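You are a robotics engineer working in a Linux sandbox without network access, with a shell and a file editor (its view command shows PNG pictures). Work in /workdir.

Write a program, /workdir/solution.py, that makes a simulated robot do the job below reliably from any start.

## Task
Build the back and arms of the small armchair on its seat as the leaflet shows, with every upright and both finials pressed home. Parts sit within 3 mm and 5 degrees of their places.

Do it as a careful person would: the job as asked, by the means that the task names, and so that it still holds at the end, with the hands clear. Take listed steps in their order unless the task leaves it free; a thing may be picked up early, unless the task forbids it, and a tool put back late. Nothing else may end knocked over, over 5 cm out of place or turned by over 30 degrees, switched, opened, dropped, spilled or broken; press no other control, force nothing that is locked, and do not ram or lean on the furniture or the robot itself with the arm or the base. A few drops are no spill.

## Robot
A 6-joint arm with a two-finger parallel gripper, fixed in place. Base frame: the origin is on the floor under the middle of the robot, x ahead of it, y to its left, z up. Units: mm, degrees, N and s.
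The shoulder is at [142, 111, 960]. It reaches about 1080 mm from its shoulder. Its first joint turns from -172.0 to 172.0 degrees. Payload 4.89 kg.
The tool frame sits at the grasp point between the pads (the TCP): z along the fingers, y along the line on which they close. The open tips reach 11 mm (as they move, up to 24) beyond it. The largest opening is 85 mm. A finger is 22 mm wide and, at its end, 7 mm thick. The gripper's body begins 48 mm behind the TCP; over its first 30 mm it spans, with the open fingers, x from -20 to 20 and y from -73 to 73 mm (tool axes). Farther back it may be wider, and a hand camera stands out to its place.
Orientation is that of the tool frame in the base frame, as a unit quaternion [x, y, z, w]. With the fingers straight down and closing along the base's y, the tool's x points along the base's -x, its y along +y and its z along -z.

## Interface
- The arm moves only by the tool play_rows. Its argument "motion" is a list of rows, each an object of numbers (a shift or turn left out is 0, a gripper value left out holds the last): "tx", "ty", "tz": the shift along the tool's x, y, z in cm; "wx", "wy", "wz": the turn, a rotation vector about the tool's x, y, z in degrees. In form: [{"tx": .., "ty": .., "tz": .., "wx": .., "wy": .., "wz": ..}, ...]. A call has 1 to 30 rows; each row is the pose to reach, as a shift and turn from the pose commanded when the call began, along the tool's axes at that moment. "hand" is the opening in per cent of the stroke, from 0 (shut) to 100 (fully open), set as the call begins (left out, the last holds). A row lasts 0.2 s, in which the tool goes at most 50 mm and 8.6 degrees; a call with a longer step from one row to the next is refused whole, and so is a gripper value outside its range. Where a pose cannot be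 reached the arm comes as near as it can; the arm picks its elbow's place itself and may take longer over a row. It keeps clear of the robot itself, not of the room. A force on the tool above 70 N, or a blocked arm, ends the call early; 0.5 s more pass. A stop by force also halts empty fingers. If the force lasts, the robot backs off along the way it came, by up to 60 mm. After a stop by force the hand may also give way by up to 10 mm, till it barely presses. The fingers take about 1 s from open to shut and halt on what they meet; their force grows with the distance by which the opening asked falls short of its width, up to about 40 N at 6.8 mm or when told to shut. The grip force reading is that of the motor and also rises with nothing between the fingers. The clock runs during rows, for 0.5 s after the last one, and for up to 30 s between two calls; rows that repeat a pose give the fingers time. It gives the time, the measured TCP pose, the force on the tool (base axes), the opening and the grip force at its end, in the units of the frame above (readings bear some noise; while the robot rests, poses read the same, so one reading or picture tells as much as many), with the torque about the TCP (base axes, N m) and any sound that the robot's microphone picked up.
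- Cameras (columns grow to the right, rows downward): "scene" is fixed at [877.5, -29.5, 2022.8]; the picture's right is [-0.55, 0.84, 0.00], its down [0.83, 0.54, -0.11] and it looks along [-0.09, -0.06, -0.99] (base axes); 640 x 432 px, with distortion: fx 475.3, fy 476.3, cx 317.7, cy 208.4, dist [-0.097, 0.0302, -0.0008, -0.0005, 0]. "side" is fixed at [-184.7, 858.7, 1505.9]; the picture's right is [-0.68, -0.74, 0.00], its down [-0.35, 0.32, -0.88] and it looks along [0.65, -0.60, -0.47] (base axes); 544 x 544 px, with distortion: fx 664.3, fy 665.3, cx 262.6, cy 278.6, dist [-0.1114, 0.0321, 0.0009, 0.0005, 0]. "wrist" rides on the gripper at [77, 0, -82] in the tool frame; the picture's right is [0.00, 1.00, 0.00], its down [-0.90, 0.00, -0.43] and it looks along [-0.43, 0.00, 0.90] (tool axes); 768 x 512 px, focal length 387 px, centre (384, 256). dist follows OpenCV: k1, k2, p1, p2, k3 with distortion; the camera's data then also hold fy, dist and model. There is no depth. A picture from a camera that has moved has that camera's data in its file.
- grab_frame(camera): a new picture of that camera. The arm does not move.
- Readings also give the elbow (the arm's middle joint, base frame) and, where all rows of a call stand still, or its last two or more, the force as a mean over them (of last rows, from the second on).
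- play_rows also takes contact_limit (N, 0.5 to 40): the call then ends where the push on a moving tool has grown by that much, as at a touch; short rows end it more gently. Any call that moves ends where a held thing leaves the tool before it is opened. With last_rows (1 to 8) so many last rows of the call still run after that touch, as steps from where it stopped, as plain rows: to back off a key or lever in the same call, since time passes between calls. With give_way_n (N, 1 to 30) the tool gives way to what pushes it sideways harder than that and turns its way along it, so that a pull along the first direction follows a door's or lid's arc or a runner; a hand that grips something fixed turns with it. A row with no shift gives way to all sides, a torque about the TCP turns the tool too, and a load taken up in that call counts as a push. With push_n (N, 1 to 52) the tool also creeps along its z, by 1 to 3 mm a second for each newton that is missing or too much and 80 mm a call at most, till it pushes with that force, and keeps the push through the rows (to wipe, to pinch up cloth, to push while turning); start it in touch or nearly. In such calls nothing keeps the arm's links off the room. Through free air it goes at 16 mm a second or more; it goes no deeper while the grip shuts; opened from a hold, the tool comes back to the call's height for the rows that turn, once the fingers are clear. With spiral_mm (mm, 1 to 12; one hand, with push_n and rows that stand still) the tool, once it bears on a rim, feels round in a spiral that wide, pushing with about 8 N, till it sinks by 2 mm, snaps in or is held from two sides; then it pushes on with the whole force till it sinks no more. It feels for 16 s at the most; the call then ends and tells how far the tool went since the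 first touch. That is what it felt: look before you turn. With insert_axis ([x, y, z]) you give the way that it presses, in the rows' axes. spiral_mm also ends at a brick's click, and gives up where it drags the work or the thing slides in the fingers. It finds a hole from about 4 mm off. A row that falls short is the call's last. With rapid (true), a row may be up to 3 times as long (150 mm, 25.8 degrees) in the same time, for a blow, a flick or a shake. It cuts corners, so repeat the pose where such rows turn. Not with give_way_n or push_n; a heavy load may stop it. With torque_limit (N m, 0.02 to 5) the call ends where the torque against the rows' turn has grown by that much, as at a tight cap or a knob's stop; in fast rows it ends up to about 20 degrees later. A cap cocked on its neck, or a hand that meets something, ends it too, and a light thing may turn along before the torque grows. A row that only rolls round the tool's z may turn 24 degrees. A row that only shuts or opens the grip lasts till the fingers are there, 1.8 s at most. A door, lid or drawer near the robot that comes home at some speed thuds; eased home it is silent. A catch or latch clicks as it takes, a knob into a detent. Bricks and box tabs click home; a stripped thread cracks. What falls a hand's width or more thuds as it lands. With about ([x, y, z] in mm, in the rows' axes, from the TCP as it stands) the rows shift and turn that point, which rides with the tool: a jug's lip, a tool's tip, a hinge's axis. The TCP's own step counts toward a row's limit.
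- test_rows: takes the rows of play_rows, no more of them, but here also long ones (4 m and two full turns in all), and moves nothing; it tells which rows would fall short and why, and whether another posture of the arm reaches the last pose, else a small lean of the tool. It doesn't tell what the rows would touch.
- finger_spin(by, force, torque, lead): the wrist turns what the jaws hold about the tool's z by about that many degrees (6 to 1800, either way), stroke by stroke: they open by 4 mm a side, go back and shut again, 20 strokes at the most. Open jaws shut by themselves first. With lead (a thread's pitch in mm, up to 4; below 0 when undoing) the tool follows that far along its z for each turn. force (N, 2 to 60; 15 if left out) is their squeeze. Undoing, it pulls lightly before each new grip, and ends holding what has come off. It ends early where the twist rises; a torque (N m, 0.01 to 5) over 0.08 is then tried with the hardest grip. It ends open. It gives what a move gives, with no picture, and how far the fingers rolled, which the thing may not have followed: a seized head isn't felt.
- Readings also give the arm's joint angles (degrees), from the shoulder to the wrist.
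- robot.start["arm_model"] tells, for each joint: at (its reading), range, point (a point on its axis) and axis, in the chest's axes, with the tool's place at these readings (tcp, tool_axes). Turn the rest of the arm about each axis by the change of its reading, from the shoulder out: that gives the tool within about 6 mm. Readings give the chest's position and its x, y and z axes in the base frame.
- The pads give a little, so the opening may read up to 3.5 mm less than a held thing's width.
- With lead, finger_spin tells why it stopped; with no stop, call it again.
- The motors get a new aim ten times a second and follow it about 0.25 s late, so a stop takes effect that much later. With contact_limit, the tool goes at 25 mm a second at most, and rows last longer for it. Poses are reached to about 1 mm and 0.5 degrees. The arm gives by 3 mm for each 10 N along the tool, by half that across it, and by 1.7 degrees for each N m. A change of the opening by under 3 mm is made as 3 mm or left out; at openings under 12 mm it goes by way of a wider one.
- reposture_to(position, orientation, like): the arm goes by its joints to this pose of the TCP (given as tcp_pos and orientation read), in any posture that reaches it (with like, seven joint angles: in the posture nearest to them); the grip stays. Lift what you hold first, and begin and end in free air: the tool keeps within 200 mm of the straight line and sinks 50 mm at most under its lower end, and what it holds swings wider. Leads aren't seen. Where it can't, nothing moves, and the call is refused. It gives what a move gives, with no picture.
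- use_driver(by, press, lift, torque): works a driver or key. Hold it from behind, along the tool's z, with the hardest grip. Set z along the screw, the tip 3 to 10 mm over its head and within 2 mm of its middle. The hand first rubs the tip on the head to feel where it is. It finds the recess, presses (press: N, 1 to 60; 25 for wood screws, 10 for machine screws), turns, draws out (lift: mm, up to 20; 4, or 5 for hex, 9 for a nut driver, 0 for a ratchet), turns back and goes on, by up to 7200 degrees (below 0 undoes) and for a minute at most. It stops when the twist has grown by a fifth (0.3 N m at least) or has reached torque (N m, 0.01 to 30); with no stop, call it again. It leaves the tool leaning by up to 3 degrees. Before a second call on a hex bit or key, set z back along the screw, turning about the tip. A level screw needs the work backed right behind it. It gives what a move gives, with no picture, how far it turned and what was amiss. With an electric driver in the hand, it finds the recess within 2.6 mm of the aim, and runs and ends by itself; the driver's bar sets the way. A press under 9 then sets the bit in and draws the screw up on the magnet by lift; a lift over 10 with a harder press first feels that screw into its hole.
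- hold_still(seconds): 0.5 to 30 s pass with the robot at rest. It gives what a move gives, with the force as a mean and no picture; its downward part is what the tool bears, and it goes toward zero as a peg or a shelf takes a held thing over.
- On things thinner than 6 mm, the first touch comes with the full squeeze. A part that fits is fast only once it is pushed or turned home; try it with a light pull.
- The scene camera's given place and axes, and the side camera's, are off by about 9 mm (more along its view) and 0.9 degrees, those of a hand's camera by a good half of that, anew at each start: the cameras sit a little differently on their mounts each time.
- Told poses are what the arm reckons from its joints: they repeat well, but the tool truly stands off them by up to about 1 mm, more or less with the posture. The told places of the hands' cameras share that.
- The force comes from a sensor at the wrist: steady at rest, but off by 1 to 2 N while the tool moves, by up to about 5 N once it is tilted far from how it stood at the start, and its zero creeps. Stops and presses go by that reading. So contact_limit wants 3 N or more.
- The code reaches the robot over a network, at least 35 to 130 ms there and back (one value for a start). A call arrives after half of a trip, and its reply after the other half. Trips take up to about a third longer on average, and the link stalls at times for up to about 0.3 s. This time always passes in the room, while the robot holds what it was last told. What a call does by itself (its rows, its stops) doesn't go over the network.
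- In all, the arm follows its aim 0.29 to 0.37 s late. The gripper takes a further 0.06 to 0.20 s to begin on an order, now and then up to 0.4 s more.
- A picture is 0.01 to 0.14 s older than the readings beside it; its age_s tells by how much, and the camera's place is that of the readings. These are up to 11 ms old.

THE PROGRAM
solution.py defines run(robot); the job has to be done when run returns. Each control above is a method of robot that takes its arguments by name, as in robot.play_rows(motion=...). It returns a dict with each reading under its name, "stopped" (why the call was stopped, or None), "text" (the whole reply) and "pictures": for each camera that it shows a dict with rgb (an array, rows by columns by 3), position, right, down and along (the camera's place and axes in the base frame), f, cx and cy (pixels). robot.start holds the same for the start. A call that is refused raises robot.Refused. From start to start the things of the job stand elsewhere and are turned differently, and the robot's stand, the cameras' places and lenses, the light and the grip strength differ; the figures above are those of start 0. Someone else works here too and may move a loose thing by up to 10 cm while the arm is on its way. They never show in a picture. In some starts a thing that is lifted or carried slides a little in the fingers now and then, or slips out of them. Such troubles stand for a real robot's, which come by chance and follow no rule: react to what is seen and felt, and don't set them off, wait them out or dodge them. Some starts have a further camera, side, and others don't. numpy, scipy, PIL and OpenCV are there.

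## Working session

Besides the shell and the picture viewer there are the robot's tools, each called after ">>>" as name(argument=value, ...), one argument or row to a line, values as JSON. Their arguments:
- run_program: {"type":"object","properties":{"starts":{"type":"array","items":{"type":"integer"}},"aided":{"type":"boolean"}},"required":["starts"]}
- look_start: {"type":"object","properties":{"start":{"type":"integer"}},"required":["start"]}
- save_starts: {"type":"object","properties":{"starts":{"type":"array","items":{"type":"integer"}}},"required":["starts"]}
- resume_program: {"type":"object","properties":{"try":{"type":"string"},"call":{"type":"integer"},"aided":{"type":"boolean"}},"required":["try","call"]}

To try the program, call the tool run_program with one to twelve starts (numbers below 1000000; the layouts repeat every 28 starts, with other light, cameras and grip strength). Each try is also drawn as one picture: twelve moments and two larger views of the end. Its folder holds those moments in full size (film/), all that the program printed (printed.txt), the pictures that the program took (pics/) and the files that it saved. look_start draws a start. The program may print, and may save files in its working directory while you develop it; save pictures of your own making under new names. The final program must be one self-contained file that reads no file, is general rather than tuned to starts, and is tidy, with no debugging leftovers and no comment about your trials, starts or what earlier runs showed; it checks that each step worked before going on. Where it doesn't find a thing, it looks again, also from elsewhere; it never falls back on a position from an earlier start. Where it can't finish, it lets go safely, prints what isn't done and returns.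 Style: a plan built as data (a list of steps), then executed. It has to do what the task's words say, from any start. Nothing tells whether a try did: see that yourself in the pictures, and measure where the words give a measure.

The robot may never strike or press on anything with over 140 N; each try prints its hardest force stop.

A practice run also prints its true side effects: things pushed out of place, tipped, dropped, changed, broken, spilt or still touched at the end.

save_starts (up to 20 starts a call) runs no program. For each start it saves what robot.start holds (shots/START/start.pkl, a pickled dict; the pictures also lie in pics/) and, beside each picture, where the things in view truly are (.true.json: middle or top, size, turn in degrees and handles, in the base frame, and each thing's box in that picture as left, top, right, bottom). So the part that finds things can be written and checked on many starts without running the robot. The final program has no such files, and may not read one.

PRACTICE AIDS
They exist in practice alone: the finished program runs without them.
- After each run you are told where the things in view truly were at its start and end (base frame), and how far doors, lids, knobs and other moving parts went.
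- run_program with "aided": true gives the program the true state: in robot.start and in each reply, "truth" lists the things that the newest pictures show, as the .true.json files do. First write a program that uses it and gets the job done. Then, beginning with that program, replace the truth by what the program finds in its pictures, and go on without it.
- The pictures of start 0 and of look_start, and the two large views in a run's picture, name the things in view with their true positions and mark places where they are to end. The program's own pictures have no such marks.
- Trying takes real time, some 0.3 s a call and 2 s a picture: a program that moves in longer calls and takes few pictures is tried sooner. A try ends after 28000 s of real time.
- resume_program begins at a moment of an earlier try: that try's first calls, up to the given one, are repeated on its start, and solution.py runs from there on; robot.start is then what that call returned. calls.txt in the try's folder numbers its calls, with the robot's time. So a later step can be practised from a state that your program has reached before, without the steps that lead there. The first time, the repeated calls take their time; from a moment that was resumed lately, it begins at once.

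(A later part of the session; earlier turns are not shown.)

```bash
cd /workdir/dev; wc -l *.py; cat p4_job.py
```

```text
    67 ba1.py
   104 base.py
    42 coarse.py
     8 ed.py
    77 mock.py
     5 multi.py
    18 outl.py
   274 p1_geometry.py
   302 p2_vision.py
   248 p3_motion.py
   623 p4_job.py
    16 prof.py
    24 prof2.py
    23 rect.py
     2 res.py
    44 shapefit.py
    27 show.py
    17 steps.py
    14 t_col.py
    18 t_scene.py
    19 t_survey.py
   222 tail.py
    18 x_drag.py
    27 x_post.py
     7 x_sp.py
  2246 total
# ---------------------------------------------------------------- choosing grips

APPROACH = 75
LIFT = 45
HOVER = 20


@dataclass(frozen=True, eq=False)
class Grip:
    """A way to hold a part, in the part's frame.

    pose: the tool; hinge: the pads' middle, y along the closing line; cost: how little it is liked.
    With a roll, the hand comes in leaning sideways and the part tips to suit as the fingers shut.
    """
    pose: np.ndarray
    hinge: np.ndarray
    width: float
    cost: float = 0.0
    roll: float = 0.0

    @property
    def opening(self):
        return round(self.width + 12 + abs(self.roll) / 2)

    @property
    def entry(self):
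        return self.hinge @ frame(roll=self.roll) @ inverse(self.hinge) @ self.pose


def tips_at(point, yaw, lean, gap):
    """The tool pose that has the lowest edge of the finger tips at a point."""
    return tool_pose(point, yaw, lean) @ frame(-11 * np.sign(lean), 0, -tip_reach(gap))


def tip_grip(x, y, z, yaw, lean, width, cost, roll=0):
    """A grip with the finger tips, which come down to the height z."""
    edge = moved(frame(x, y, z, yaw), (-np.clip(lean / 4, -8, 8), 0, 0))
    return Grip(tips_at(edge, yaw, lean, width), frame(x, y, z + 10, yaw), width, cost, roll)


def lying_grips(shape, makeshift):
    """Ways to hold a turning that lies on its side; leaning toward its foot lets the hand stand it up."""
    if makeshift:
        ways = product(shape.held_at + np.array([0, -25, 25, -50, 50]), (0, 180), range(-45, 46, 15))
    else:
        ways = product([shape.held_at], [0], (-45, -55))
    for station, yaw, lean in ways:
        if 15 < station < shape.height - 10:
            pose = tips_at((moved(shape.flat, station * UP)[0], 0, 2.5), yaw, lean, 2 * shape.radius(station))
            yield Grip(inverse(shape.flat) @ pose, frame(z=station), 2 * shape.radius(station),
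                       abs(station - shape.held_at) / 15 + abs(lean) / 15)


@lru_cache(maxsize=None)
def grips(shape, makeshift=False, lying=False):
    """Ways to hold a part, best first; makeshift ones only serve to bring it nearer."""
    if lying:
        found = lying_grips(shape, makeshift)
    elif shape is CHAIR_ARM and makeshift:
        found = [tip_grip(x, 0, 3, yaw, lean, 33 - x * 0.046, abs(x + 95) / 15 + abs(lean) / 15)
                 for x, yaw, lean in product(range(-170, 0, 25), (0, 180), range(-45, 46, 15))]
    elif shape is CHAIR_ARM:
        found = [tip_grip(x, 0, 3, 0, lean, 33 - x * 0.046, abs(x + 125) / 15 + abs(lean) / 15)
                 for x, lean in product((-125, -110, -145), (-15, 0, 10, 20, 30))]
    elif shape is CREST_RAIL:
        ways = (product(range(-90, 91, 30), range(-45, 31, 15), (0, -8, 8, -16, 16)) if makeshift else
                product(range(-30, 31, 15), range(-45, 16, 15), [0]))
        found = [tip_grip(bow(y), y, 12, side + np.degrees(np.arctan(y / 277)), lean, 20.5,
                          abs(y) / 10 + abs(lean) / 15 + abs(roll) / 5, roll)
                 for (y, lean, roll), side in product(ways, (-90, 90))]
    elif shape is FINIAL:
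        found = [tip_grip(2, 0, 3, 0, lean, 26, abs(lean - 30) / 5) for lean in (30, 20, 40)]
    else:
        found = [Grip(backed(tool_pose(shape.held_at * UP, 0, 45), 8), frame(z=shape.held_at),
                      2 * shape.radius(shape.held_at))]
    return sorted(found, key=lambda grip: grip.cost)


def roomiest(relief, place, tool, opening, lift, spins=False):
    """A part's pose, spun about its upright axis if it may be, and the room that this leaves the hand."""
    def leeway(pose):
        way_in = [backed(pose @ tool, APPROACH * share) for share in (0, 1 / 3, 2 / 3, 1)]
        return relief.leeway([raised(pose @ tool, lift), *way_in], hand_points(opening))

    poses = [frame(*place[:3, 3], bearing(place[:3, 3]) + turn) for turn in sorted(range(-75, 76, 5), key=abs)]
    return max(((pose, leeway(pose)) for pose in (poses if spins and place[2, 2] > 0.9 else [place])), key=lambda pair: pair[1])


def choose_grip(relief, options, source, target, lift, spins=False):
    """The best grip that works at both places, with the part's poses there, or None."""
    best, best_cost = None, np.inf
    for grip in options:
        if grip.cost - 2 < best_cost:
            start, room = roomiest(relief, source, grip.entry, grip.opening, LIFT, spins)
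            end, more_room = roomiest(relief, target, grip.pose, grip.opening, lift, spins) if room else (None, 0)
            cost = grip.cost - min(room, more_room) / 6
            if more_room and cost < best_cost:
                best, best_cost = (grip, start, end), cost
    return best


def usable(relief, options, place, lift=LIFT, spins=False):
    """The grips that work at a place."""
    return [grip for grip in options if roomiest(relief, place, grip.entry, grip.opening, lift, spins)[1]]


# ---------------------------------------------------------------- finding things

PARKING = [tool_pose((250, y, 1130), np.sign(y) * 60, 0) for y in (-450, 450)]
LEAST_SHARE = {SEAT: 0.6, TALL_RACK: 0.6, SHORT_RACK: 0.6, CHAIR_ARM: 0.6, LEAFLET: 0.08}
SEAT_VIEWS = ((75, 5, 290), (0, 0, 290), (-75, 5, 290), (-30, 35, 260), (10, 45, 230))


class Bench:
    """The robot and what it knows of the table."""

    def __init__(self, robot):
        self.robot, self.hand = robot, Hand(robot)
        self.mount = self.scene_error = np.eye(4)
        self.table, self.table_top = TABLE_HEIGHT, None
        self.chair, self.leaflet = Thing(SEAT), Thing(LEAFLET)
        self.racks = [stocked_rack(shape) for shape in STOCK]
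        self.loose = [Thing(shape) for shape in (CHAIR_ARM, CHAIR_ARM, CREST_RAIL)]

    def relief(self, *ignored, planned=()):
        standing = [self.chair, *self.racks, self.leaflet, *self.loose, *planned]
        things = [thing for base in standing for thing in (base, *base.load)]
        return Relief(self.table, [thing for thing in things if thing not in ignored])

    def hand_with_load(self):
        return np.vstack([hand_points(round(self.hand.gap))]
                         + [moved(part.pose, part.shape.points) for part in self.hand.load])

    def travel(self, goal):
        corners = route(self.hand.place, goal, self.relief(), self.hand_with_load())
        if corners is None:
            raise Trouble("there is no free way for the hand")
        for corner in corners[1:]:
            self.hand.glide(frame(*corner) @ FINGERS_DOWN)

    def look(self, last_row=FINGER_ROW):
        view = View(self.robot.grab_frame(camera="wrist")["pictures"]["wrist"], last_row)
        view.pose = view.told @ self.mount
        return view

    def look_at(self, points, yaw, lean, distance):
        """A picture of the points from the free pose nearest to the wanted one."""
        relief, middle = self.relief(), (points.min(axis=0) + points.max(axis=0)) / 2
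        changes = product((0, -20, 20, -45, 45, -70, 70), (0, 10, -10, 20, -20, 30), (0, 40, 80, 140, 220))
        for turn, tilt, farther in sorted(changes, key=lambda change: np.abs(change) @ [1 / 3, 1, 1 / 4]):
            pose = viewing_pose(middle, yaw + turn, lean + tilt, distance + farther)
            if in_sight(pose, points) and relief.allows(pose, self.hand_with_load(), 30):
                self.travel(pose)
                return self.look()
        raise Trouble("there is no free place to look from")

    def overviews(self):
        """Pictures of the table: from the fixed camera with the arm drawn aside, then from the wrist."""
        for parking in sorted(PARKING, key=lambda pose: norm(pose - self.hand.place)):
            self.travel(parking)
            view = View(self.robot.grab_frame(camera="scene")["pictures"]["scene"])
            view.pose = self.scene_error @ view.told
            self.table_top = table_top(view)
            yield view
        for y in (-500, -250, 0, 250, 500):
            point = np.array([[780, y, self.table]])
            yield self.look_at(point, bearing(point[0]), 10, 520)

    def take_stock(self, sought):
        """Finds these things roughly, wherever they are on the table."""
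        sought = list(sought)
        for view in self.overviews():
            survey = Survey(view, *self.table_top)
            for thing in (self.chair, *self.racks, *self.loose):
                if thing not in sought:
                    survey.discount(thing)
            for thing in list(sought):
                pose, share = survey.find(thing)
                if share > LEAST_SHARE.get(thing.shape, 0.38):
                    thing.pose = pose
                    survey.discount(thing)
                    sought.remove(thing)
            if not sought:
                return
        raise Trouble(f"the {sought[0].shape.name} isn't to be seen")

    def survey(self, _):
        """Finds all things, and calibrates the cameras on the seat."""
        start = self.hand.place
        self.hand.glide(raised(start, max(0, 1130 - start[2, 3])))
        self.hand.glide(tool_pose((430, 0, 1130), 0, 0))
        things = [self.chair, *self.racks, self.leaflet, *self.loose]
        self.take_stock(things)
        rough, middle = self.chair.pose, [(-70, 0, SEAT.height)]
        views = [self.look_at(moved(rough, middle), bearing(rough[:3, 3]), 10, 330)]
        seat = match_holes(views[0], rough[:3, 3], self.table)
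        if seat is None:
            raise Trouble("the seat's holes aren't to be seen")
        correction = frame(*(seat - rough)[:2, 3])
        self.scene_error = correction @ self.scene_error
        self.table_top[0].shift(correction)
        for thing in things:
            thing.pose = correction @ thing.pose
        self.chair.pose = seat
        for turn, lean, distance in SEAT_VIEWS:
            views.append(self.look_at(moved(seat, middle), bearing(seat[:3, 3]) + turn, lean, distance))
        for _ in range(2):
            mount, seat, error = calibrate(views, seat)
        if error > 0.6:
            raise Trouble("the wrist camera can't be calibrated")
        self.mount, self.chair.pose, self.table = mount, seat, seat[2, 3]

    def locate(self, thing):
        """Finds a rack or a loose part exactly, near where it is thought to be."""
        shape = thing.shape
        for turn, lean in ((0, 25), (-35, 15), (35, 15)):
            centre = moved(thing.pose, shape.centre)
            view = self.look_at(moved(thing.pose, np.vstack(shape.pieces)), bearing(centre) + turn, lean, 330)
            chart = Chart.around(centre, 330, 2.0, self.table)
            wood = chart.lay_out(view, view.woodness())
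            for other in (self.chair, *self.racks):
                if other is not thing:
                    wood *= 1 - chart.shadow(other.pieces(), other.pose, view.eye)
            rest = thing.rest
            yaws = coordinates(thing.pose @ inverse(rest))[3] + np.arange(-15, 16, 3)
            _, rough = match_shape(chart, wood, [moved(rest, piece) for piece in shape.pieces], yaws, view.eye, centre, 45)
            fits = [fit_contour(view, shape, rough @ frame(yaw=flip) @ rest, [6, 6, 0, 0, 0, 3], 8, True, inverse(rest))
                    for flip in (0, 180)]
            pose, share = max(fits, key=lambda fit: fit[1] + sum(
                fit_contour(view, part.shape, fit[0] @ part.pose, [1, 1, 0, 0, 0, 0], 3)[1] for part in thing.load))
            if share > 0.55:
                thing.pose = pose
                if view.shows(view.project(moved(pose, np.vstack(shape.pieces)))).all():
                    return
        raise Trouble(f"the {shape.name} isn't where it was seen")


# ---------------------------------------------------------------- handling parts

POKES = np.vstack([np.zeros(3), at_height(arc(0, 0, 2.4, count=6), 0)])
# How far back and aside a part is held for its joint to show in the picture.
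VIEWPOINTS = {BACK_POST: (14, 18), CREST_RAIL: (55, 45)}


class Workshop(Bench):
    """The bench, with ways to handle parts and to join them."""

    def __init__(self, robot):
        super().__init__(robot)
        self.grip = None

    @property
    def held(self):
        return self.hand.load[0]

    def confirm(self, part, pose, approach):
        """A last look at a part from the hand's way in, for the rail from nearer its end; returns its pose."""
        peek = displaced(approach, -70)
        wanted = part.shape is CREST_RAIL and self.relief().allows(peek, self.hand_with_load(), 12)
        self.travel(peek if wanted else approach)
        hidden = self.table + TALL_RACK.height - pose[2, 3] if part.carrier else -np.inf
        seen, share = fit_contour(self.look(), part.shape, pose, [2, 2, 0, 0, 0, 0], 8, not part.carrier,
                                  inverse(part.rest), hidden)
        if share < 0.35 or norm(difference(pose, seen)[:3]) > 5:
            raise Trouble(f"the {part.shape.name} isn't where it was")
        if wanted:
            self.hand.glide(approach)
        return pose if part.carrier else seen

    def take(self, part, grip, pose):
        """Comes in along the fingers, shuts them on a part and lifts it."""
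        hand, name = self.hand, part.shape.name
        hand.set_gap(grip.opening)
        tool = self.confirm(part, pose, backed(pose @ grip.entry, APPROACH)) @ grip.entry
        hand.settle(tool)
        free_force = hand.force
        hand.set_gap(0)
        if abs(hand.gap - grip.width) > 5:
            raise Trouble(f"the fingers missed the {name}")
        slack = difference(hand.place, tool)
        if part in self.loose:
            self.loose.remove(part)
        part.put(frame(slack[0], 0, slack[2]) @ inverse(grip.pose), hand)
        self.grip = grip
        hand.relax(free_force)
        if not hand.shift(LIFT * UP, 3, limit=7):
            raise Trouble(f"the {name} doesn't come free")

    def let_go(self, pose, carrier=None):
        if carrier is None:
            self.loose.append(self.held)
        self.held.put(pose, carrier)
        self.hand.set_gap(self.grip.opening)
        self.hand.glide(backed(self.hand.place, APPROACH), 20)

    def lose(self, part):
        part.put(NOWHERE @ part.shape.flat)
        self.loose.append(part)

    def bring(self, pose):
        """Moves the held part gently to a pose close by."""
        self.hand.settle(pose @ inverse(self.held.pose))

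    def free_spots(self, part, rest):
        """Poses on the bare table that a part could be put down at, the nearest first."""
        relief, (chart, top) = self.relief(part), self.table_top
        inside = cv2.erode(top, np.ones((15, 15), np.uint8))
        here = moved(part.place, part.shape.centre)[:2]
< truncated lines 336-344 >
...f, spot):
        self.travel(raised(spot @ self.grip.pose, LIFT))
        if self.hand.shift(-(LIFT + 8) * UP, 1.5, limit=5) or self.hand.gap < 3:
            raise Trouble(f"the {self.held.shape.name} doesn't come to rest")
        self.let_go(spot)

    def move_aside(self, part, proper, later):
        """Puts a part where one of the proper grips will work among the later relief; returns whether it could."""
        relief = self.relief(part)
        makeshift = usable(relief, grips(part.shape, True, part.lying), part.pose)
        for spot in self.free_spots(part, part.rest) if makeshift else ():
            farther = frame(*20 * unit((spot[:3, 3] - BASE_AXIS) * [1, 1, 0])) @ spot
            if usable(later, usable(later, proper, farther), spot) and (
                    choice := choose_grip(relief, makeshift, part.pose, spot, LIFT)):
                grip = choice[0]
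                points = np.vstack([hand_points(grip.opening), moved(inverse(grip.pose), part.shape.points)])
                if route(raised(part.pose, LIFT) @ grip.entry, raised(spot, LIFT) @ grip.pose, relief, points):
                    self.take(part, grip, part.pose)
                    self.put_down(spot)
                    return True
        return False

    def drag(self, part):
        """Draws a part that is out of reach nearer, with the finger tips on its top."""
        hand, relief = self.hand, self.relief(part)
        rim = moved(part.pose, part.shape.points)
        middle = moved(part.pose, part.shape.centre) * [1, 1, 2] - self.table * UP
        for length, turn, lean in product((55, 25), (0, -30, 30, -60, 60), (45, 55, 65)):
            way = moved(frame(yaw=bearing(middle) + turn), (-length, 0, 0))
            tool = tips_at(middle, bearing(middle), lean, 14)
            if (all(relief.room(rim + share * way, 15 * share) > -1 for share in (0.3, 0.6, 1))
                    and relief.leeway([tool, raised(tool, HOVER), frame(*way) @ tool], hand_points(14))):
                hand.set_gap(14)
                self.travel(raised(tool, HOVER))
                if hand.shift(-(HOVER + 6) * UP, 1.5, limit=4):
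                    raise Trouble(f"the fingers missed the {part.shape.name}")
                hand.shift(-3 * UP, 1)
                hand.shift(way, 3)
                hand.shift(HOVER * UP, 8)
                part.pose = frame(*way) @ part.pose
                return
        raise Trouble(f"the {part.shape.name} is out of reach")

    def fetch(self, step):
        """Takes a part of the step's kind; returns its pose at home, spun to suit the hand."""
        home, lift, spins = self.chair.place @ step.place, step.depth + HOVER, isinstance(step.shape, Turning)
        stock = [part for parts in (self.loose, *(rack.load for rack in self.racks)) for part in parts
                 if part.shape is step.shape]
        part = min(stock, key=lambda part: (
            part.carrier is not None, norm(moved(part.place, part.shape.centre)[:2] - BASE_AXIS[:2])))
        for _ in range(5):
            self.locate(part.carrier or part)
            relief, options = self.relief(part), grips(part.shape, False, part.lying)
            if choice := choose_grip(relief, options, part.place, home, lift, spins):
                grip, source, home = choice
                self.take(part, grip, source)
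                return home
            if part.carrier:
                break
            if not self.move_aside(part, usable(relief, options, home, lift, spins), relief):
                self.drag(part)
        raise Trouble(f"there is no room to take the {step.shape.name}")

    def viewpoint(self, step, home):
        """A tool pose from which both the held part and its joint show."""
        relief, points = self.relief(), self.hand_with_load()
        above, (back, aside) = raised(home, step.depth + HOVER) @ inverse(self.held.pose), VIEWPOINTS.get(step.shape, (0, 0))
        tools = [tool for left in (aside, -aside) if relief.allows(tool := displaced(above, -back, left), points, 6)]
        return max(tools, key=lambda tool: posture(tool)[0], default=above)

    def see_in_hand(self, view):
        """Measures how the part sits in the fingers; returns whether it has slid down in them."""
        part, hinge = self.held, self.grip.hinge

        def fit(slide, pitch):
            guess = part.place @ hinge @ frame(z=-slide, lean=pitch) @ inverse(hinge)
            spread = [2 if part.shape is CHAIR_ARM else 0.5, 0.5, 2.5 if slide else 0, 0.3, 1.5, 0.3]
            pose, share = fit_contour(view, part.shape, guess, spread, 10, about=hinge)
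            return share - (0.12 if slide else 0) - abs(pitch) / 100, slide, pose

        best = fit(0, 0)
        if best[0] < 0.85:
            best = max((fit(*start) for start in product((0, 8, 16, 24, 32), (0, -4, 4, -8, 8))), key=lambda fit: fit[0])
        score, slide, pose = best
        if score < 0.45:
            raise Trouble(f"the {part.shape.name} doesn't sit right in the fingers")
        part.pose = inverse(self.hand.place) @ pose
        return slide > 0

    def see_joint(self, view, step, home):
        """How far the hole or the post that the held part goes on stands from its place."""
        if step.is_upright:
            mouth = moved(home, (HOLE_DEPTH - CHAMFER) * UP)
            pixel = hole_centre(view, view.brightness(), mouth, step.shape.radius(5), 4)
            return np.zeros(3) if pixel is None else view.on_level(pixel, mouth[2]) - mouth
        post = min((part.place for part in self.chair.load if part.shape is BACK_POST),
                   key=lambda post: norm(post[:2, 3] - (view.eye[:2] + self.hand.place[:2, 3]) / 2))
        seen, share = fit_contour(view, BACK_POST, post, [2, 2, 0, 0, 0, 0], 10, above=BACK_POST.height - 12)
        return (seen - post)[:3, 3] * (share > 0.7)

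    def note_touch(self, level):
        """Corrects the held part's height in the fingers, now that it is known to bear at this level."""
        part = self.held
        part.pose = inverse(self.hand.place) @ raised(part.place, level - part.place[2, 3])

    def touch_off(self, home):
        """Finds the height of the held upright's foot by a touch on the seat beside its hole."""
        beside = raised(home @ frame(-18), HOLE_DEPTH)
        self.bring(raised(beside, 15))
        if self.hand.shift(-30 * UP, 1.2, limit=4):
            raise Trouble(f"the {self.held.shape.name} doesn't touch the seat")
        self.note_touch(beside[2, 3])

    def feel_down(self, level, depth):
        """Lowers the held part until it bears or tips; returns how far above the level it then is."""
        hand, free_moment = self.hand, self.hand.moment
        for goal, pace in ((level + depth - 7, 1.2), (level - 6, 1.5)):
            way = goal - self.held.place[2, 3]
            if way < 0 and (not hand.shift(way * UP, pace, limit=5) or norm((hand.moment - free_moment)[:2]) > 0.2):
                break
        if hand.gap < 3:
            raise Trouble(f"the {self.held.shape.name} has slipped out")
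        return self.held.place[2, 3] - level

    def enter(self, step, home):
        """Feels the held part into its joint, as far as it goes without force; returns the force in free air."""
        hand, level = self.hand, home[2, 3]
        self.travel(self.viewpoint(step, home))
        for attempt in range(4):
            if attempt:
                hand.shift((level + step.depth + HOVER - self.held.place[2, 3]) * UP, 3)
                hand.settle(self.viewpoint(step, home))
            view = self.look(None if step.shape is FINIAL else FINGER_ROW)
            if self.see_in_hand(view):
                if not step.is_upright:
                    raise Trouble(f"the {step.shape.name} has slid in the fingers")
                self.touch_off(home)
                continue
            aim = frame(*self.see_joint(view, step, home)) @ home
            self.bring(raised(aim, step.depth + 8))
            free_force, hand.heard = hand.force, ""
            for poke in POKES:
                if poke.any():
                    hand.shift(4 * UP, 2)
                    hand.shift((moved(aim, poke) - self.held.place[:3, 3]) * [1, 1, 0], 2)
                left = self.feel_down(level, step.depth)
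                if left < step.slack:
                    return free_force
                if left > step.depth + 1.5:
                    self.note_touch(level + step.depth)
                if left > step.depth + 1.5 or left > step.depth - 9 and not attempt:
                    break
        raise Trouble(f"the {step.shape.name} doesn't go into its place")

    def tamp(self, part):
        """Presses a part home from above with the shut fingers."""
        hand, top = self.hand, moved(part.place, part.shape.height * UP)
        tools = [backed(tool_pose(top, bearing(top), lean), tip_reach(0)) @ frame(y=3.5) for lean in (0, 10, 20, 30)]
        tool = next((tool for tool in tools if reachable(raised(tool, LIFT))), tools[-1])
        hand.set_gap(0)
        self.travel(raised(tool, LIFT))
        free_force, hand.heard = hand.force, ""
        if hand.shift(-(LIFT + 7) * UP, 1.5, limit=5):
            self.lose(part)
            raise Trouble(f"the {part.shape.name} has fallen from its place")
        was_home = hand.place[2, 3] < tool[2, 3] + 1
        snapped = hand.press(free_force, 40)
        hand.shift(LIFT * UP, 8)
        if not (snapped or was_home):
            raise Trouble(f"the {part.shape.name} can't be pressed home")

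    def fitted(self, step):
        return next((part for part in self.chair.load if part.pose is step.place), None)

    # ------------------------------------------------------------ the steps

    def lay_ready(self, _):
        """Moves the boards that the uprights would put out of reach."""
        uprights = [Thing(step.shape, self.chair.place @ step.place) for step in PLAN if step.is_upright]
        stock = [part for rack in self.racks for part in rack.load]
        for thing in (*self.racks, *self.loose):
            self.locate(thing)
        for board in list(self.loose):
            step = next(step for step in PLAN if step.shape is board.shape)
            later = self.relief(board, *stock, planned=uprights)
            proper = usable(later, grips(board.shape), self.chair.place @ step.place, step.depth + HOVER)
            if not usable(later, proper, board.pose):
                self.move_aside(board, proper, later)

    def press_in(self, step):
        """Takes an upright or a finial and presses it home."""
        snapped = False
        if not self.fitted(step):
            snapped = self.hand.press(self.enter(step, self.fetch(step)), 30)
            self.let_go(step.place, self.chair)
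        if not snapped:
            self.tamp(self.fitted(step))

    def thread(self, step):
        """Threads a board over the posts and lowers it onto the uprights."""
        home = self.chair.place @ step.place
        if self.fitted(step):
            view = self.look_at(moved(home, step.shape.points), bearing(home[:3, 3]), 25, 260)
        else:
            self.enter(step, self.fetch(step))
            self.let_go(step.place, self.chair)
            view = self.look()
        if fit_contour(view, step.shape, home, [2, 2, 0, 0, 0, 0.5], 8)[1] < 0.5:
            raise Trouble(f"the {step.shape.name} doesn't show in its place")

    # ------------------------------------------------------------ when a step fails

    def set_back(self):
        """Puts the held part down on the table, where it can be taken anew."""
        hand, part, relief = self.hand, self.held, self.relief()
        lying = isinstance(part.shape, Turning) and (part.shape is not FINIAL or part.lying)
        rest = part.shape.flat if lying else part.rest
        hand.shift(np.clip(40 - relief.room(moved(part.place, part.shape.points), 3), 1, None) * UP, 3)
        for spot in self.free_spots(part, rest):
            tool = raised(spot @ self.grip.pose, 20)
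            if relief.leeway([tool, raised(tool, LIFT), backed(tool, APPROACH)], hand_points(self.grip.opening)) > 9:
                return self.put_down(spot)
        raise Trouble(f"there is no room to put the {part.shape.name} down")

    def free_hand(self):
        """Leaves the hand empty and clear of everything."""
        hand = self.hand
        if hand.load:
            hand.set_gap(0)
            if hand.gap > 3:
                return self.set_back()
            self.lose(self.held)
        if not self.relief().allows(hand.place, self.hand_with_load(), 3):
            hand.set_gap(hand.gap + 10)
            hand.glide(backed(hand.place, APPROACH), 20)

    def carry_out(self, step):
        for attempt in range(6):
            try:
                if attempt:
                    self.free_hand()
                    if step.action is not Workshop.survey:
                        self.take_stock([*self.racks, *self.loose])
                return step.action(self, step)
            except Trouble as trouble:
                reason = trouble
        raise DeadEnd(reason)

    def withdraw(self):
        try:
            self.free_hand()
            self.travel(min(PARKING, key=lambda pose: norm(pose - self.hand.place)))
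        except Trouble as trouble:
            print(f"The arm isn't drawn back, as {trouble}.")


# ---------------------------------------------------------------- the plan

@dataclass(frozen=True, eq=False)
class Step:
    """place: the part's pose on the seat; depth: the length of its way in; slack: what force may be left to do."""
    name: str
    action: object
    shape: object = None
    place: np.ndarray = None
    depth: float = 0.0
    slack: float = 0.0

    @property
    def is_upright(self):
        return self.depth == HOLE_DEPTH


def upright(shape, x, y):
    return Step(f"press in {shape.name}", Workshop.press_in, shape, frame(x, y, FOOT), HOLE_DEPTH, 11.5)


def board(shape, y, level):
    return Step(f"put on {shape.name}", Workshop.thread, shape, frame(0, y, level), POST_TOP - level, 5)


def finial(y):
    return Step("press on finial", Workshop.press_in, FINIAL, frame(0, y, FINIAL_LEVEL), POST_TOP - FINIAL_LEVEL, 7)


PLAN = [
    Step("find the parts", Workshop.survey),
    Step("lay the boards ready", Workshop.lay_ready),
    *(upright(LONG_SPINDLE, bow(y), y) for y in sorted(SPINDLE_ROW, key=abs)),
    *(upright(BACK_POST, 0, y) for y in SIDES),
    *(upright(SHORT_SPINDLE, -83, y) for y in SIDES),
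    *(upright(ARM_STUMP, -166, y) for y in SIDES),
    *(board(CHAIR_ARM, y, ARM_LEVEL) for y in SIDES),
    board(CREST_RAIL, 0, RAIL_LEVEL),
    *(finial(y) for y in SIDES),
]


def run(robot):
    shop, steps = Workshop(robot), list(PLAN)
    try:
        while steps:
            shop.carry_out(steps[0])
            steps.pop(0)
    except DeadEnd as reason:
        print(f"Stopped, as {reason}. Not done: {', '.join(step.name for step in steps)}.")
    shop.withdraw()
```

```bash
cd /workdir/dev; sed -n 333,347p p4_job.py; cat p3_motion.py
```

```text
                if route(raised(part.pose, LIFT) @ grip.entry, raised(spot, LIFT) @ grip.pose, relief, points):
                    self.take(part, grip, part.pose)
                    self.put_down(spot)
                    return True
        return False

    def drag(self, part):
        """Draws a part that is out of reach nearer, with the finger tips on its top."""
        hand, relief = self.hand, self.relief(part)
        rim = moved(part.pose, part.shape.points)
        middle = moved(part.pose, part.shape.centre) * [1, 1, 2] - self.table * UP
        for length, turn, lean in product((55, 25), (0, -30, 30, -60, 60), (45, 55, 65)):
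            way = moved(frame(yaw=bearing(middle) + turn), (-length, 0, 0))
            tool = tips_at(middle, bearing(middle), lean, 14)
            if (all(relief.room(rim + share * way, 15 * share) > -1 for share in (0.3, 0.6, 1))
# ---------------------------------------------------------------- moving

BASE_AXIS = np.array([60.0, 0.0, 960.0])
ARM_LENGTH, WRIST_OFFSET, WRIST_LINK, TOOL_LENGTH = 817.0, 134.0, 99.7, 241.7
CAMERA = np.array([77.0, 0.0, -82.0])
SIGHT = unit(np.array([-0.16, 0.0, 1.0]))
STROKE = 85.0


def tool_pose(point, yaw, lean):
    """The fingers at a point, leaning toward a heading, with the camera behind them."""
    return frame(*point, yaw, lean) @ FINGERS_DOWN


def backed(pose, distance):
    return pose @ frame(z=-distance)


def displaced(pose, ahead, left=0.0):
    """A tool pose shifted level, along its heading and across it."""
    return frame(*moved(frame(yaw=coordinates(pose @ FINGERS_DOWN)[3]), (ahead, left, 0))) @ pose


def bearing(point):
    return np.degrees(np.arctan2(point[1] - BASE_AXIS[1], point[0] - BASE_AXIS[0]))


def viewing_pose(target, yaw, lean, distance):
    """The tool pose that has the target in the middle of the picture's free part."""
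    return tool_pose(target, yaw, lean) @ frame(*-(CAMERA + distance * SIGHT))


def in_sight(pose, points):
    """Whether the wrist camera shows all points clear of the fingers from this tool pose."""
    x, y, z = (moved(inverse(pose), points) - CAMERA).T
    return np.all((x < 0.09 * z) & (x > -0.52 * z) & (np.abs(y) < 0.85 * z))


def posture(pose):
    """The arm at this tool pose: spare reach, first joint, wrist bend, last joint, wrist housings."""
    axis = pose[:3, 2]
    wrist = pose[:3, 3] - TOOL_LENGTH * axis - BASE_AXIS
    swing = np.arctan2(wrist[1], wrist[0]) - np.arcsin(min(WRIST_OFFSET / norm(wrist[:2]), 1))
    left = np.array([-np.sin(swing), np.cos(swing), 0])
    out = unit(np.cross(axis, left))
    housings = wrist - WRIST_LINK * out - np.outer([0, 0.5, 1], WRIST_OFFSET * left)
    roll = -np.degrees(np.arctan2(-out @ pose[:3, 1], -out @ pose[:3, 0]))
    return (ARM_LENGTH - norm(housings[2]), np.degrees(swing), np.degrees(np.arccos(left @ axis)), roll,
            np.vstack([housings, wrist - WRIST_LINK / 2 * out, wrist]) + BASE_AXIS)


def reachable(pose, spare=8):
    slack, _, bend, roll, _ = posture(pose)
    return spare < slack < 600 and 22 < bend < 158 and abs(roll) < 164


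def block(low, high):
    axes = [np.linspace(a, b, int(np.ceil((b - a) / 9)) + 1) for a, b in zip(low, high)]
    return np.stack(np.meshgrid(*axes), axis=-1).reshape(-1, 3)


def tip_reach(gap):
    """How far the finger tips stand out beyond the TCP."""
    return 24 - 13 * (gap / STROKE) ** 2


@lru_cache(maxsize=None)
def hand_points(gap):
    """Points all over the gripper and its camera, in the tool frame."""
    tip, half = tip_reach(gap), gap / 2
    stations = np.array([(tip, 11, half + 7.5), (tip - 20, 11, half + 8), (tip - 36, 12, half + 16),
                         (tip - 46, 14, half + 31), (tip - 57, 19, half + 35),
                         (-58 - gap / 4, 19, 62 + gap / 8), (-98, 19, 62 + gap / 8)])
    levels = np.arange(tip, -98, -4)
    depths, widths = (np.interp(-levels, -stations[:, 0], column) for column in stations.T[1:])
    finger = np.vstack([block((-depth, half, z), (depth, width, z)) for z, depth, width in zip(levels, depths, widths)])
    body = np.vstack([at_height(arc(0, 0, 40, count=20), z) for z in range(-95, -250, -12)])
    return np.vstack([finger, finger * [1, -1, 1], body,
                      block((-56, -18, -125), (-32, 18, -76)), block((40, -14, -122), (98, 14, -80))])


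class Relief:
    """The height of everything on the table, for keeping the hand clear."""

    def __init__(self, table, things):
        self.chart = Chart(TABLE_AREA, 3.0)
        self.table = table
        self.heights = np.full(self.chart.shape, table, np.float32)
        pieces = [moved(thing.place, piece) for thing in things for piece in thing.shape.pieces]
        for piece in sorted(pieces, key=lambda piece: piece[:, 2].max()):
            self.chart.paint(self.heights, piece, piece[:, 2].max())
        self.widened = {}

    def room(self, points, margin):
        """The least height of the points over anything within the margin around them."""
        if margin not in self.widened:
            self.widened[margin] = self.chart.grown(self.heights, margin)
        return (points[:, 2] - self.widened[margin][self.chart.cells(points)]).min()

    def allows(self, pose, points, margin, over=None, spare=8):
        """Whether the arm reaches this pose with these points of the tool frame and its wrist clear."""
        return (reachable(pose, spare) and self.room(posture(pose)[4], 70) > 70
                and self.room(moved(pose, points), margin) > (margin if over is None else over))

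    def leeway(self, poses, points):
        """The widest margin that the hand has at all these poses, or 0."""
        fitting = takewhile(lambda margin: all(self.allows(pose, points, margin, 2) for pose in poses), (3, 6, 9, 12))
        return max(fitting, default=0)


def hand_coordinates(pose):
    """Coordinates of a tool pose, with the yaw counted the way the last joint can turn to it."""
    values = coordinates(pose @ FINGERS_DOWN)
    _, swing, _, roll, _ = posture(pose)
    values[3] = swing - roll + wrapped(values[3] - swing + roll)
    return values


def between(a, b, step, turn, eased=False):
    """Tool poses on the line between two sets of hand coordinates."""
    count = max(norm(b[:3] - a[:3]) / step, np.abs(b[3:] - a[3:]).sum() / turn)
    count = int(count * (1.6 if eased else 1)) + 1 + eased
    shares = np.arange(1, count + 1) / count
    if eased:
        shares = (1 - np.cos(np.pi * shares)) / 2
    return [frame(*(a + share * (b - a))) @ FINGERS_DOWN for share in shares]


def route(start, goal, relief, points):
    """Corners of a free way, or None: straight, or else up, drawn in toward the base as need be, and down."""
    a, b = hand_coordinates(start), hand_coordinates(goal)
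    known = {}

    def free(first, last, margin):
        key = (*first, *last, margin)
        if key not in known:
            known[key] = all(relief.allows(pose, points, margin, spare=2) for pose in between(first, last, 9, 3))
        return known[key]

    def ways_out(end, height):
        for pull in (0, 60, 120, 200, 280):
            top = end - np.r_[pull * unit(end[:2] - BASE_AXIS[:2]), min(end[2] - height, 0), 0, 0, 0]
            for share in (1, 0.5, 0) if pull else (1,):
                corner = np.r_[end[:2], end[2] + share * (top[2] - end[2]), end[3:]]
                if free(end, corner, 2) and free(corner, top, 2) and free(top, top, 24):
                    yield pull, [corner, top]
                    break

    if free(a, b, 24):
        return [a, b]
    for height in relief.table + np.arange(90, 480, 40):
        pairs = [(pull_a + pull_b, [a, *out, *back[::-1], b])
                 for pull_a, out in ways_out(a, height) for pull_b, back in ways_out(b, height)]
        for _, corners in sorted(pairs, key=lambda pair: pair[0]):
            if free(corners[2], corners[3], 24):
                return corners
    return None


class Hand:
    """The gripper, moved relative to its measured pose."""

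    def __init__(self, robot):
        self.robot, self.reading = robot, robot.start
        self.heard = ""
        self.load = []

    @property
    def place(self):
        pose = frame(*self.reading["tcp_pos"])
        pose[:3, :3] = Rotation.from_quat(self.reading["orientation"]).as_matrix()
        return pose

    @property
    def gap(self):
        return self.reading["finger_gap"]

    @property
    def force(self):
        return np.array(self.reading.get("mean force", self.reading["contact_force"]))

    @property
    def moment(self):
        return np.array(self.reading["moment"])

    def play(self, steps, **options):
        """Plays shifts and turns in the tool's axes; returns whether they ran to their end."""
        names = ("tx", "ty", "tz", "wx", "wy", "wz")
        rows = [dict(zip(names, map(float, step / [10, 10, 10, 1, 1, 1]))) for step in np.array(steps)]
        try:
            self.reading = self.robot.play_rows(motion=rows, **options)
        except self.robot.Refused as refusal:
            raise Trouble(f"a move was refused ({refusal})") from refusal
        self.heard += str(self.reading.get("heard", ""))
        return not self.reading["stopped"]

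    def glide(self, goal, step=40, **options):
        """Moves straight through free air."""
        poses = between(hand_coordinates(self.place), hand_coordinates(goal), step, 7, eased=True)
        for first in range(0, len(poses), 28):
            steps = [difference(self.place, pose) for pose in poses[first:first + 28]]
            if not self.play(steps + steps[-1:] * 2, **options):
                raise Trouble(f"the hand was {self.reading['stopped']}")
        if norm(self.place[:3, 3] - goal[:3, 3]) > 12:
            raise Trouble("the hand fell short of its goal")

    def settle(self, goal):
        """Glides gently to the goal and trims off what error is left."""
        for _ in range(3):
            self.glide(goal, 12, contact_limit=8)
            error = difference(self.place, goal)
            if norm(error[:3]) < 0.7 and norm(error[3:]) < 0.3:
                return

    def shift(self, way, step, limit=None):
        """Moves by a vector in base axes; returns False where the push against it grew by the limit."""
        count = int(norm(way) / step) + 1
        local = np.r_[way @ self.place[:3, :3], 0, 0, 0] / count
        before = self.force
        for done in range(0, count, 27):
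            steps = [local * (k + 1) for k in range(min(27, count - done))]
            if not self.play(steps + steps[-1:] * 3, **({"contact_limit": limit} if limit else {})):
                return False
            if limit and (before - self.force) @ unit(way) > limit - 1:
                return False
        return True

    def press(self, free_force, most):
        """Pushes down ever harder until a joint snaps or the fingers slide; returns whether it snapped."""
        pushes = [0, 0]
        for _ in range(14):
            pushes.append((self.force - free_force)[2])
            if "snap" in self.heard or pushes[-1] > most or 10 < pushes[-1] < pushes[-3] + 1:
                break
            self.shift(-2.5 * UP, 1)
        self.relax(free_force)
        return "snap" in self.heard

    def relax(self, free_force):
        """Gives way until the force is back at its value in free air."""
        for _ in range(4):
            push = self.force - free_force
            if norm(push) < 3.5:
                return
            self.shift(push * [0.2, 0.2, 0.4], 3)

    def set_gap(self, gap):
        self.play(np.zeros((7, 6)), hand=float(min(100, 100 * gap / STROKE)))
```

```bash
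cd /workdir/dev; cat p1_geometry.py
```

```text
"""Builds the back and arms of the small armchair on its seat, in the leaflet's order.

The fixed camera finds things roughly; the wrist camera, calibrated on the seat's holes, finds them
exactly, both where they lie and in the fingers. Units: mm, degrees, N. Poses are 4x4 matrices.
"""
from dataclasses import dataclass, field
from functools import lru_cache
from itertools import product, takewhile

import cv2
import numpy as np
from scipy.ndimage import gaussian_filter1d, map_coordinates
from scipy.optimize import least_squares
from scipy.spatial.transform import Rotation


class Trouble(Exception):
    """A step did not work out, but may if tried again."""


class DeadEnd(Exception):
    """The job can't be taken further."""


# ---------------------------------------------------------------- frames

UP = np.array([0.0, 0.0, 1.0])
FINGERS_DOWN = np.diag([-1.0, 1.0, -1.0, 1.0])
inverse = np.linalg.inv
norm = np.linalg.norm


def frame(x=0.0, y=0.0, z=0.0, yaw=0.0, lean=0.0, roll=0.0):
    """A pose; a positive lean swings its downward axis toward its heading."""
    pose = np.eye(4)
    if yaw or lean or roll:
        pose[:3, :3] = Rotation.from_euler("ZYX", [yaw, -lean, roll], degrees=True).as_matrix()
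    pose[:3, 3] = x, y, z
    return pose


def coordinates(pose):
    """The arguments of frame() that give this pose."""
    yaw, pitch, roll = Rotation.from_matrix(pose[:3, :3]).as_euler("ZYX", degrees=True)
    return np.array([*pose[:3, 3], yaw, -pitch, roll])


def nudge(step):
    """The pose of a shift and a rotation vector."""
    pose = np.eye(4)
    pose[:3, :3] = Rotation.from_rotvec(step[3:], degrees=True).as_matrix()
    pose[:3, 3] = step[:3]
    return pose


def difference(a, b):
    """The shift and rotation vector that lead from pose a to pose b, in a's axes."""
    step = inverse(a) @ b
    return np.r_[step[:3, 3], Rotation.from_matrix(step[:3, :3]).as_rotvec(degrees=True)]


def moved(pose, points):
    return np.asarray(points, float) @ pose[:3, :3].T + pose[:3, 3]


def raised(pose, height):
    return frame(z=height) @ pose


def unit(vectors):
    return vectors / norm(vectors, axis=-1, keepdims=True)


def wrapped(angle):
    return (angle + 180) % 360 - 180


def arc(x, y, radius, first=0, last=360, count=12):
    angles = np.radians(np.linspace(first, last, count, endpoint=last - first < 360))
    return np.c_[x + radius * np.cos(angles), y + radius * np.sin(angles)]


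def at_height(outline, z):
    return np.c_[outline, np.broadcast_to(z, len(outline))]


def mirrored(half):
    return np.vstack([half, half[::-1] * [1, -1]])


def rectangle(x, y, length, width):
    return np.array([[1, 1], [-1, 1], [-1, -1], [1, -1]]) * [length / 2, width / 2] + [x, y]


# ---------------------------------------------------------------- the kit

class Board:
    """A flat part: an anticlockwise outline, raised from z = 0 to its height.

    Here and for a turning, `flat` is its pose when it lies on a level plane, with its middle over the origin.
    """

    def __init__(self, name, outline, height, bevel=0.0, convex_pieces=None):
        self.name, self.height, self.bevel = name, height, bevel
        self.pieces = [self.solid(piece, height) for piece in convex_pieces or [outline]]
        sides = np.roll(outline, -1, axis=0) - outline
        lengths = norm(sides, axis=1)
        marks = np.arange(1.0, lengths.sum(), 3.0)
        index = np.searchsorted(np.cumsum(lengths), marks)
        back = (np.cumsum(lengths)[index] - marks)[:, None]
        along = unit(sides[index])
        self.rim = outline[index] + sides[index] - back * along
        self.outward = at_height(along[:, ::-1] * [1, -1], 0)
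        self.points = at_height(self.rim, 0)
        self.centre = np.r_[self.rim.mean(axis=0), height / 2]
        self.flat = frame(*-self.centre[:2])

    @staticmethod
    def solid(outline, height):
        return np.vstack([at_height(outline, 0), at_height(outline, height)])

    def silhouette(self, eye):
        """Points on the contour as seen from the eye, and their outward directions."""
        side_shows = np.sum((eye[:2] - self.rim) * self.outward[:, :2], axis=1) > 0
        return at_height(self.rim, np.where(side_shows, self.bevel, self.height - self.bevel)), self.outward


class Turning:
    """A turned part: (height, radius) pairs from its foot up, and the height it is held at."""

    def __init__(self, name, profile, held_at):
        self.name, self.held_at = name, held_at
        self.profile = np.array(profile, float)
        self.height = self.profile[-1, 0]
        rings = [at_height(arc(0, 0, radius), z) for z, radius in profile]
        self.pieces = [np.vstack(pair) for pair in zip(rings, rings[1:])]
        self.points = np.vstack(rings)
        self.centre = self.height / 2 * UP
        heights = np.arange(self.height)
        balance = np.average(heights, weights=self.radius(heights) ** 2) * UP
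        sides = [frame(lean=lean) @ frame(*-self.centre) for lean in np.arange(-96, -70, 0.25)]
        self.flat = min((raised(side, -moved(side, self.points)[:, 2].min()) for side in sides),
                        key=lambda side: moved(side, balance)[2])
        marks = np.arange(3, self.height - 3, min(2.0, self.height / 30))
        self.marks = marks[(np.abs(self.radius(marks + 6) - self.radius(marks - 2)) < 1.6) | (self.height < 50)]
        shoulders = [z for (below, inner), (z, outer) in zip(profile, profile[1:]) if z - below < 1 and outer > inner]
        self.ends = [(z, sign, np.vstack([at_height(arc(0, 0, self.radius(z - sign * step), count=72), z - sign * step)
                                          for step in (0, 0.8, 1.7, 3, 5, 8, 12)]))
                     for z, sign in [(0, -1), (self.height, 1)] + [(z, -1) for z in shoulders]]

    def radius(self, z):
        return np.interp(z, *self.profile.T)

    def silhouette(self, eye):
        """Points on the contour as seen from the eye, and their outward directions."""
        toward = unit(eye * [1, 1, 0])
        side = np.cross(UP, toward)
        radii, slopes = self.radius(self.marks), self.radius(self.marks + 0.5) - self.radius(self.marks - 0.5)
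        cosines = (radii + slopes * (eye[2] - self.marks)) / norm(eye[:2])
        marks, radii, slopes, cosines = (a[np.abs(cosines) < 0.8, None] for a in (self.marks, radii, slopes, cosines))
        spokes = [cosines * toward + sign * np.sqrt(1 - cosines ** 2) * side for sign in (-1, 1)]
        points = [radii * spoke + marks * UP for spoke in spokes]
        outward = [spoke - slopes * UP for spoke in spokes]
        for z, sign, skin in self.ends:
            sight = unit(z * UP - eye)
            fan = arc(0, 0, 1, -60, 60, 15) @ [sign * unit(UP - sight * sight[2]), side]
            seen = (skin - eye) / ((skin - eye) @ sight)[:, None]
            points.append(skin[np.argmax(seen @ fan.T, axis=0)])
            outward.append(fan)
        return np.vstack(points), np.vstack(outward)


def bow(y):
    """How far the chair's back curves out behind the line of its posts."""
    return 26 * (1 - (y / 120) ** 2)


def bowed(y, offset):
    return np.c_[bow(y) + offset, y]


def rail_outline(y):
    return np.vstack([bowed(y, 10.3), bowed(y, -10.3)[::-1]])


def tenon(radius, shoulder):
    return [(0, radius - 1.7), (1.7, radius), (HOLE_DEPTH, radius), (HOLE_DEPTH + 0.1, shoulder)]


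HOLE_DEPTH, CHAMFER = 16, 1.1
LONG_SPINDLE = Turning("long spindle", tenon(4.95, 6.6) + [(33, 6.6), (75, 7.5), (205, 4), (228, 4), (230, 2.5)], 100)
BACK_POST = Turning("back post", tenon(6.95, 10.4) + [(23, 10.4), (28, 9.2), (48, 12), (63, 12.8), (106, 8.9), (113, 12.1),
                                                      (121, 12.1), (121.1, 8), (182, 8), (212, 6), (269, 6), (271, 5)], 116)
SHORT_SPINDLE = Turning("short spindle", tenon(4.95, 6.6) + [(29, 6.6), (58, 7.5), (121, 6), (121.1, 4), (130, 4),
                                                             (132, 2.5)], 100)
ARM_STUMP = Turning("arm stump", tenon(5.95, 9) + [(23, 9), (27, 8), (46, 10.6), (60, 11.1), (103, 8), (115, 9), (121, 9),
                                                   (121.1, 5), (130, 5), (132, 3.5)], 100)
FINIAL = Turning("ball finial", [(0, 9.5), (6, 10.5), (6.5, 9.2), (11, 12), (17.6, 13.4), (24.8, 12.3), (30, 7.5)], 17)
CHAIR_ARM = Board("chair arm", mirrored(np.vstack([arc(0.8, 0.1, 16.3, 0, 89), arc(-174.1, 0.1, 20.3, 89, 180)])), 18, 1.5)
RAIL_STATIONS = np.linspace(-141.5, 141.5, 25)
CREST_RAIL = Board("crest rail", rail_outline(RAIL_STATIONS), 42, 1,
                   [rail_outline(RAIL_STATIONS[i:i + 3]) for i in range(0, 24, 2)])
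TALL_RACK = Board("tall rack", rectangle(0, 0, 220, 110), 36)
SHORT_RACK = Board("short rack", rectangle(0, 0, 170, 110), 36)
SEAT = Board("seat", mirrored(np.vstack([bowed(np.linspace(0.1, 120, 9), 26), arc(-2, 120, 29, 25, 90),
                                         arc(-174, 119, 30, 90, 180)])), 22)
SEAT.pieces += [Board.solid(cleat * [1, sign], 14) for sign in (-1, 1) for cleat in (
    rectangle(-26, 158, 44, 18), rectangle(-133, 158, 44, 18), rectangle(59, 43, 18, 44), rectangle(-213, 43, 18, 44))]
LEAFLET = Board("leaflet", rectangle(0, 0, 174, 420), 277)
LEAFLET.pieces = [at_height(rectangle(x, 0, 14.5, 420), 1.6 * (rectangle(x, 0, 14.5, 420)[:, 0] + 87))
                  for x in np.linspace(-80, 80, 12)]

# What each rack holds, as (shape, x, y, z) in the rack's frame.
STOCK = {
    TALL_RACK: [(LONG_SPINDLE, -84, 0, 8)] + [(shape, x, y, 8) for shape, x in (
        (LONG_SPINDLE, -28), (LONG_SPINDLE, 28), (BACK_POST, 84)) for y in (-28, 28)],
    SHORT_RACK: [(shape, x, y, z) for shape, x, z in (
        (FINIAL, -56, 36), (SHORT_SPINDLE, 0, 8), (ARM_STUMP, 56, 8)) for y in (-28, 28)],
}

# The seat's frame lies on the table midway between the posts, x toward the back.
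FOOT = SEAT.height - HOLE_DEPTH
SIDES = (-120, 120)
SPINDLE_ROW = (-76, -38, 0, 38, 76)
SEAT_HOLES = np.array([(bow(y), y, 5) for y in SPINDLE_ROW]
                      + [(x, y, radius) for x, radius in ((0, 7), (-83, 5), (-166, 6)) for y in SIDES])
POST_TOP = FOOT + BACK_POST.height
ARM_LEVEL = FOOT + 121
RAIL_LEVEL = FOOT + 216
FINIAL_LEVEL = POST_TOP - 12
TABLE_HEIGHT = 740
NOWHERE = frame(-3000)


@dataclass(eq=False)
class Thing:
    """Something on the table; its pose is relative to its carrier, if it has one."""
    shape: object
    pose: np.ndarray = field(default_factory=lambda: NOWHERE)
    carrier: object = None
    load: list = field(default_factory=list)

    @property
    def place(self):
        return self.pose if self.carrier is None else self.carrier.place @ self.pose

    @property
    def lying(self):
        return self.place[2, 2] < 0.7

    @property
    def rest(self):
        """Its pose on a level plane, with its middle over the origin."""
        return np.eye(4) if isinstance(self.shape, Turning) and not self.lying else self.shape.flat

    def put(self, pose, carrier=None):
        if self.carrier is not None:
            self.carrier.load.remove(self)
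        self.pose, self.carrier = pose, carrier
        if carrier is not None:
            carrier.load.append(self)

    def pieces(self):
        """Its convex pieces and those of its load, in its own frame."""
        return self.shape.pieces + [moved(part.pose, piece) for part in self.load for piece in part.pieces()]


def stocked_rack(shape):
    rack = Thing(shape)
    for part, x, y, z in STOCK[shape]:
        Thing(part).put(frame(x, y, z), rack)
    return rack
```

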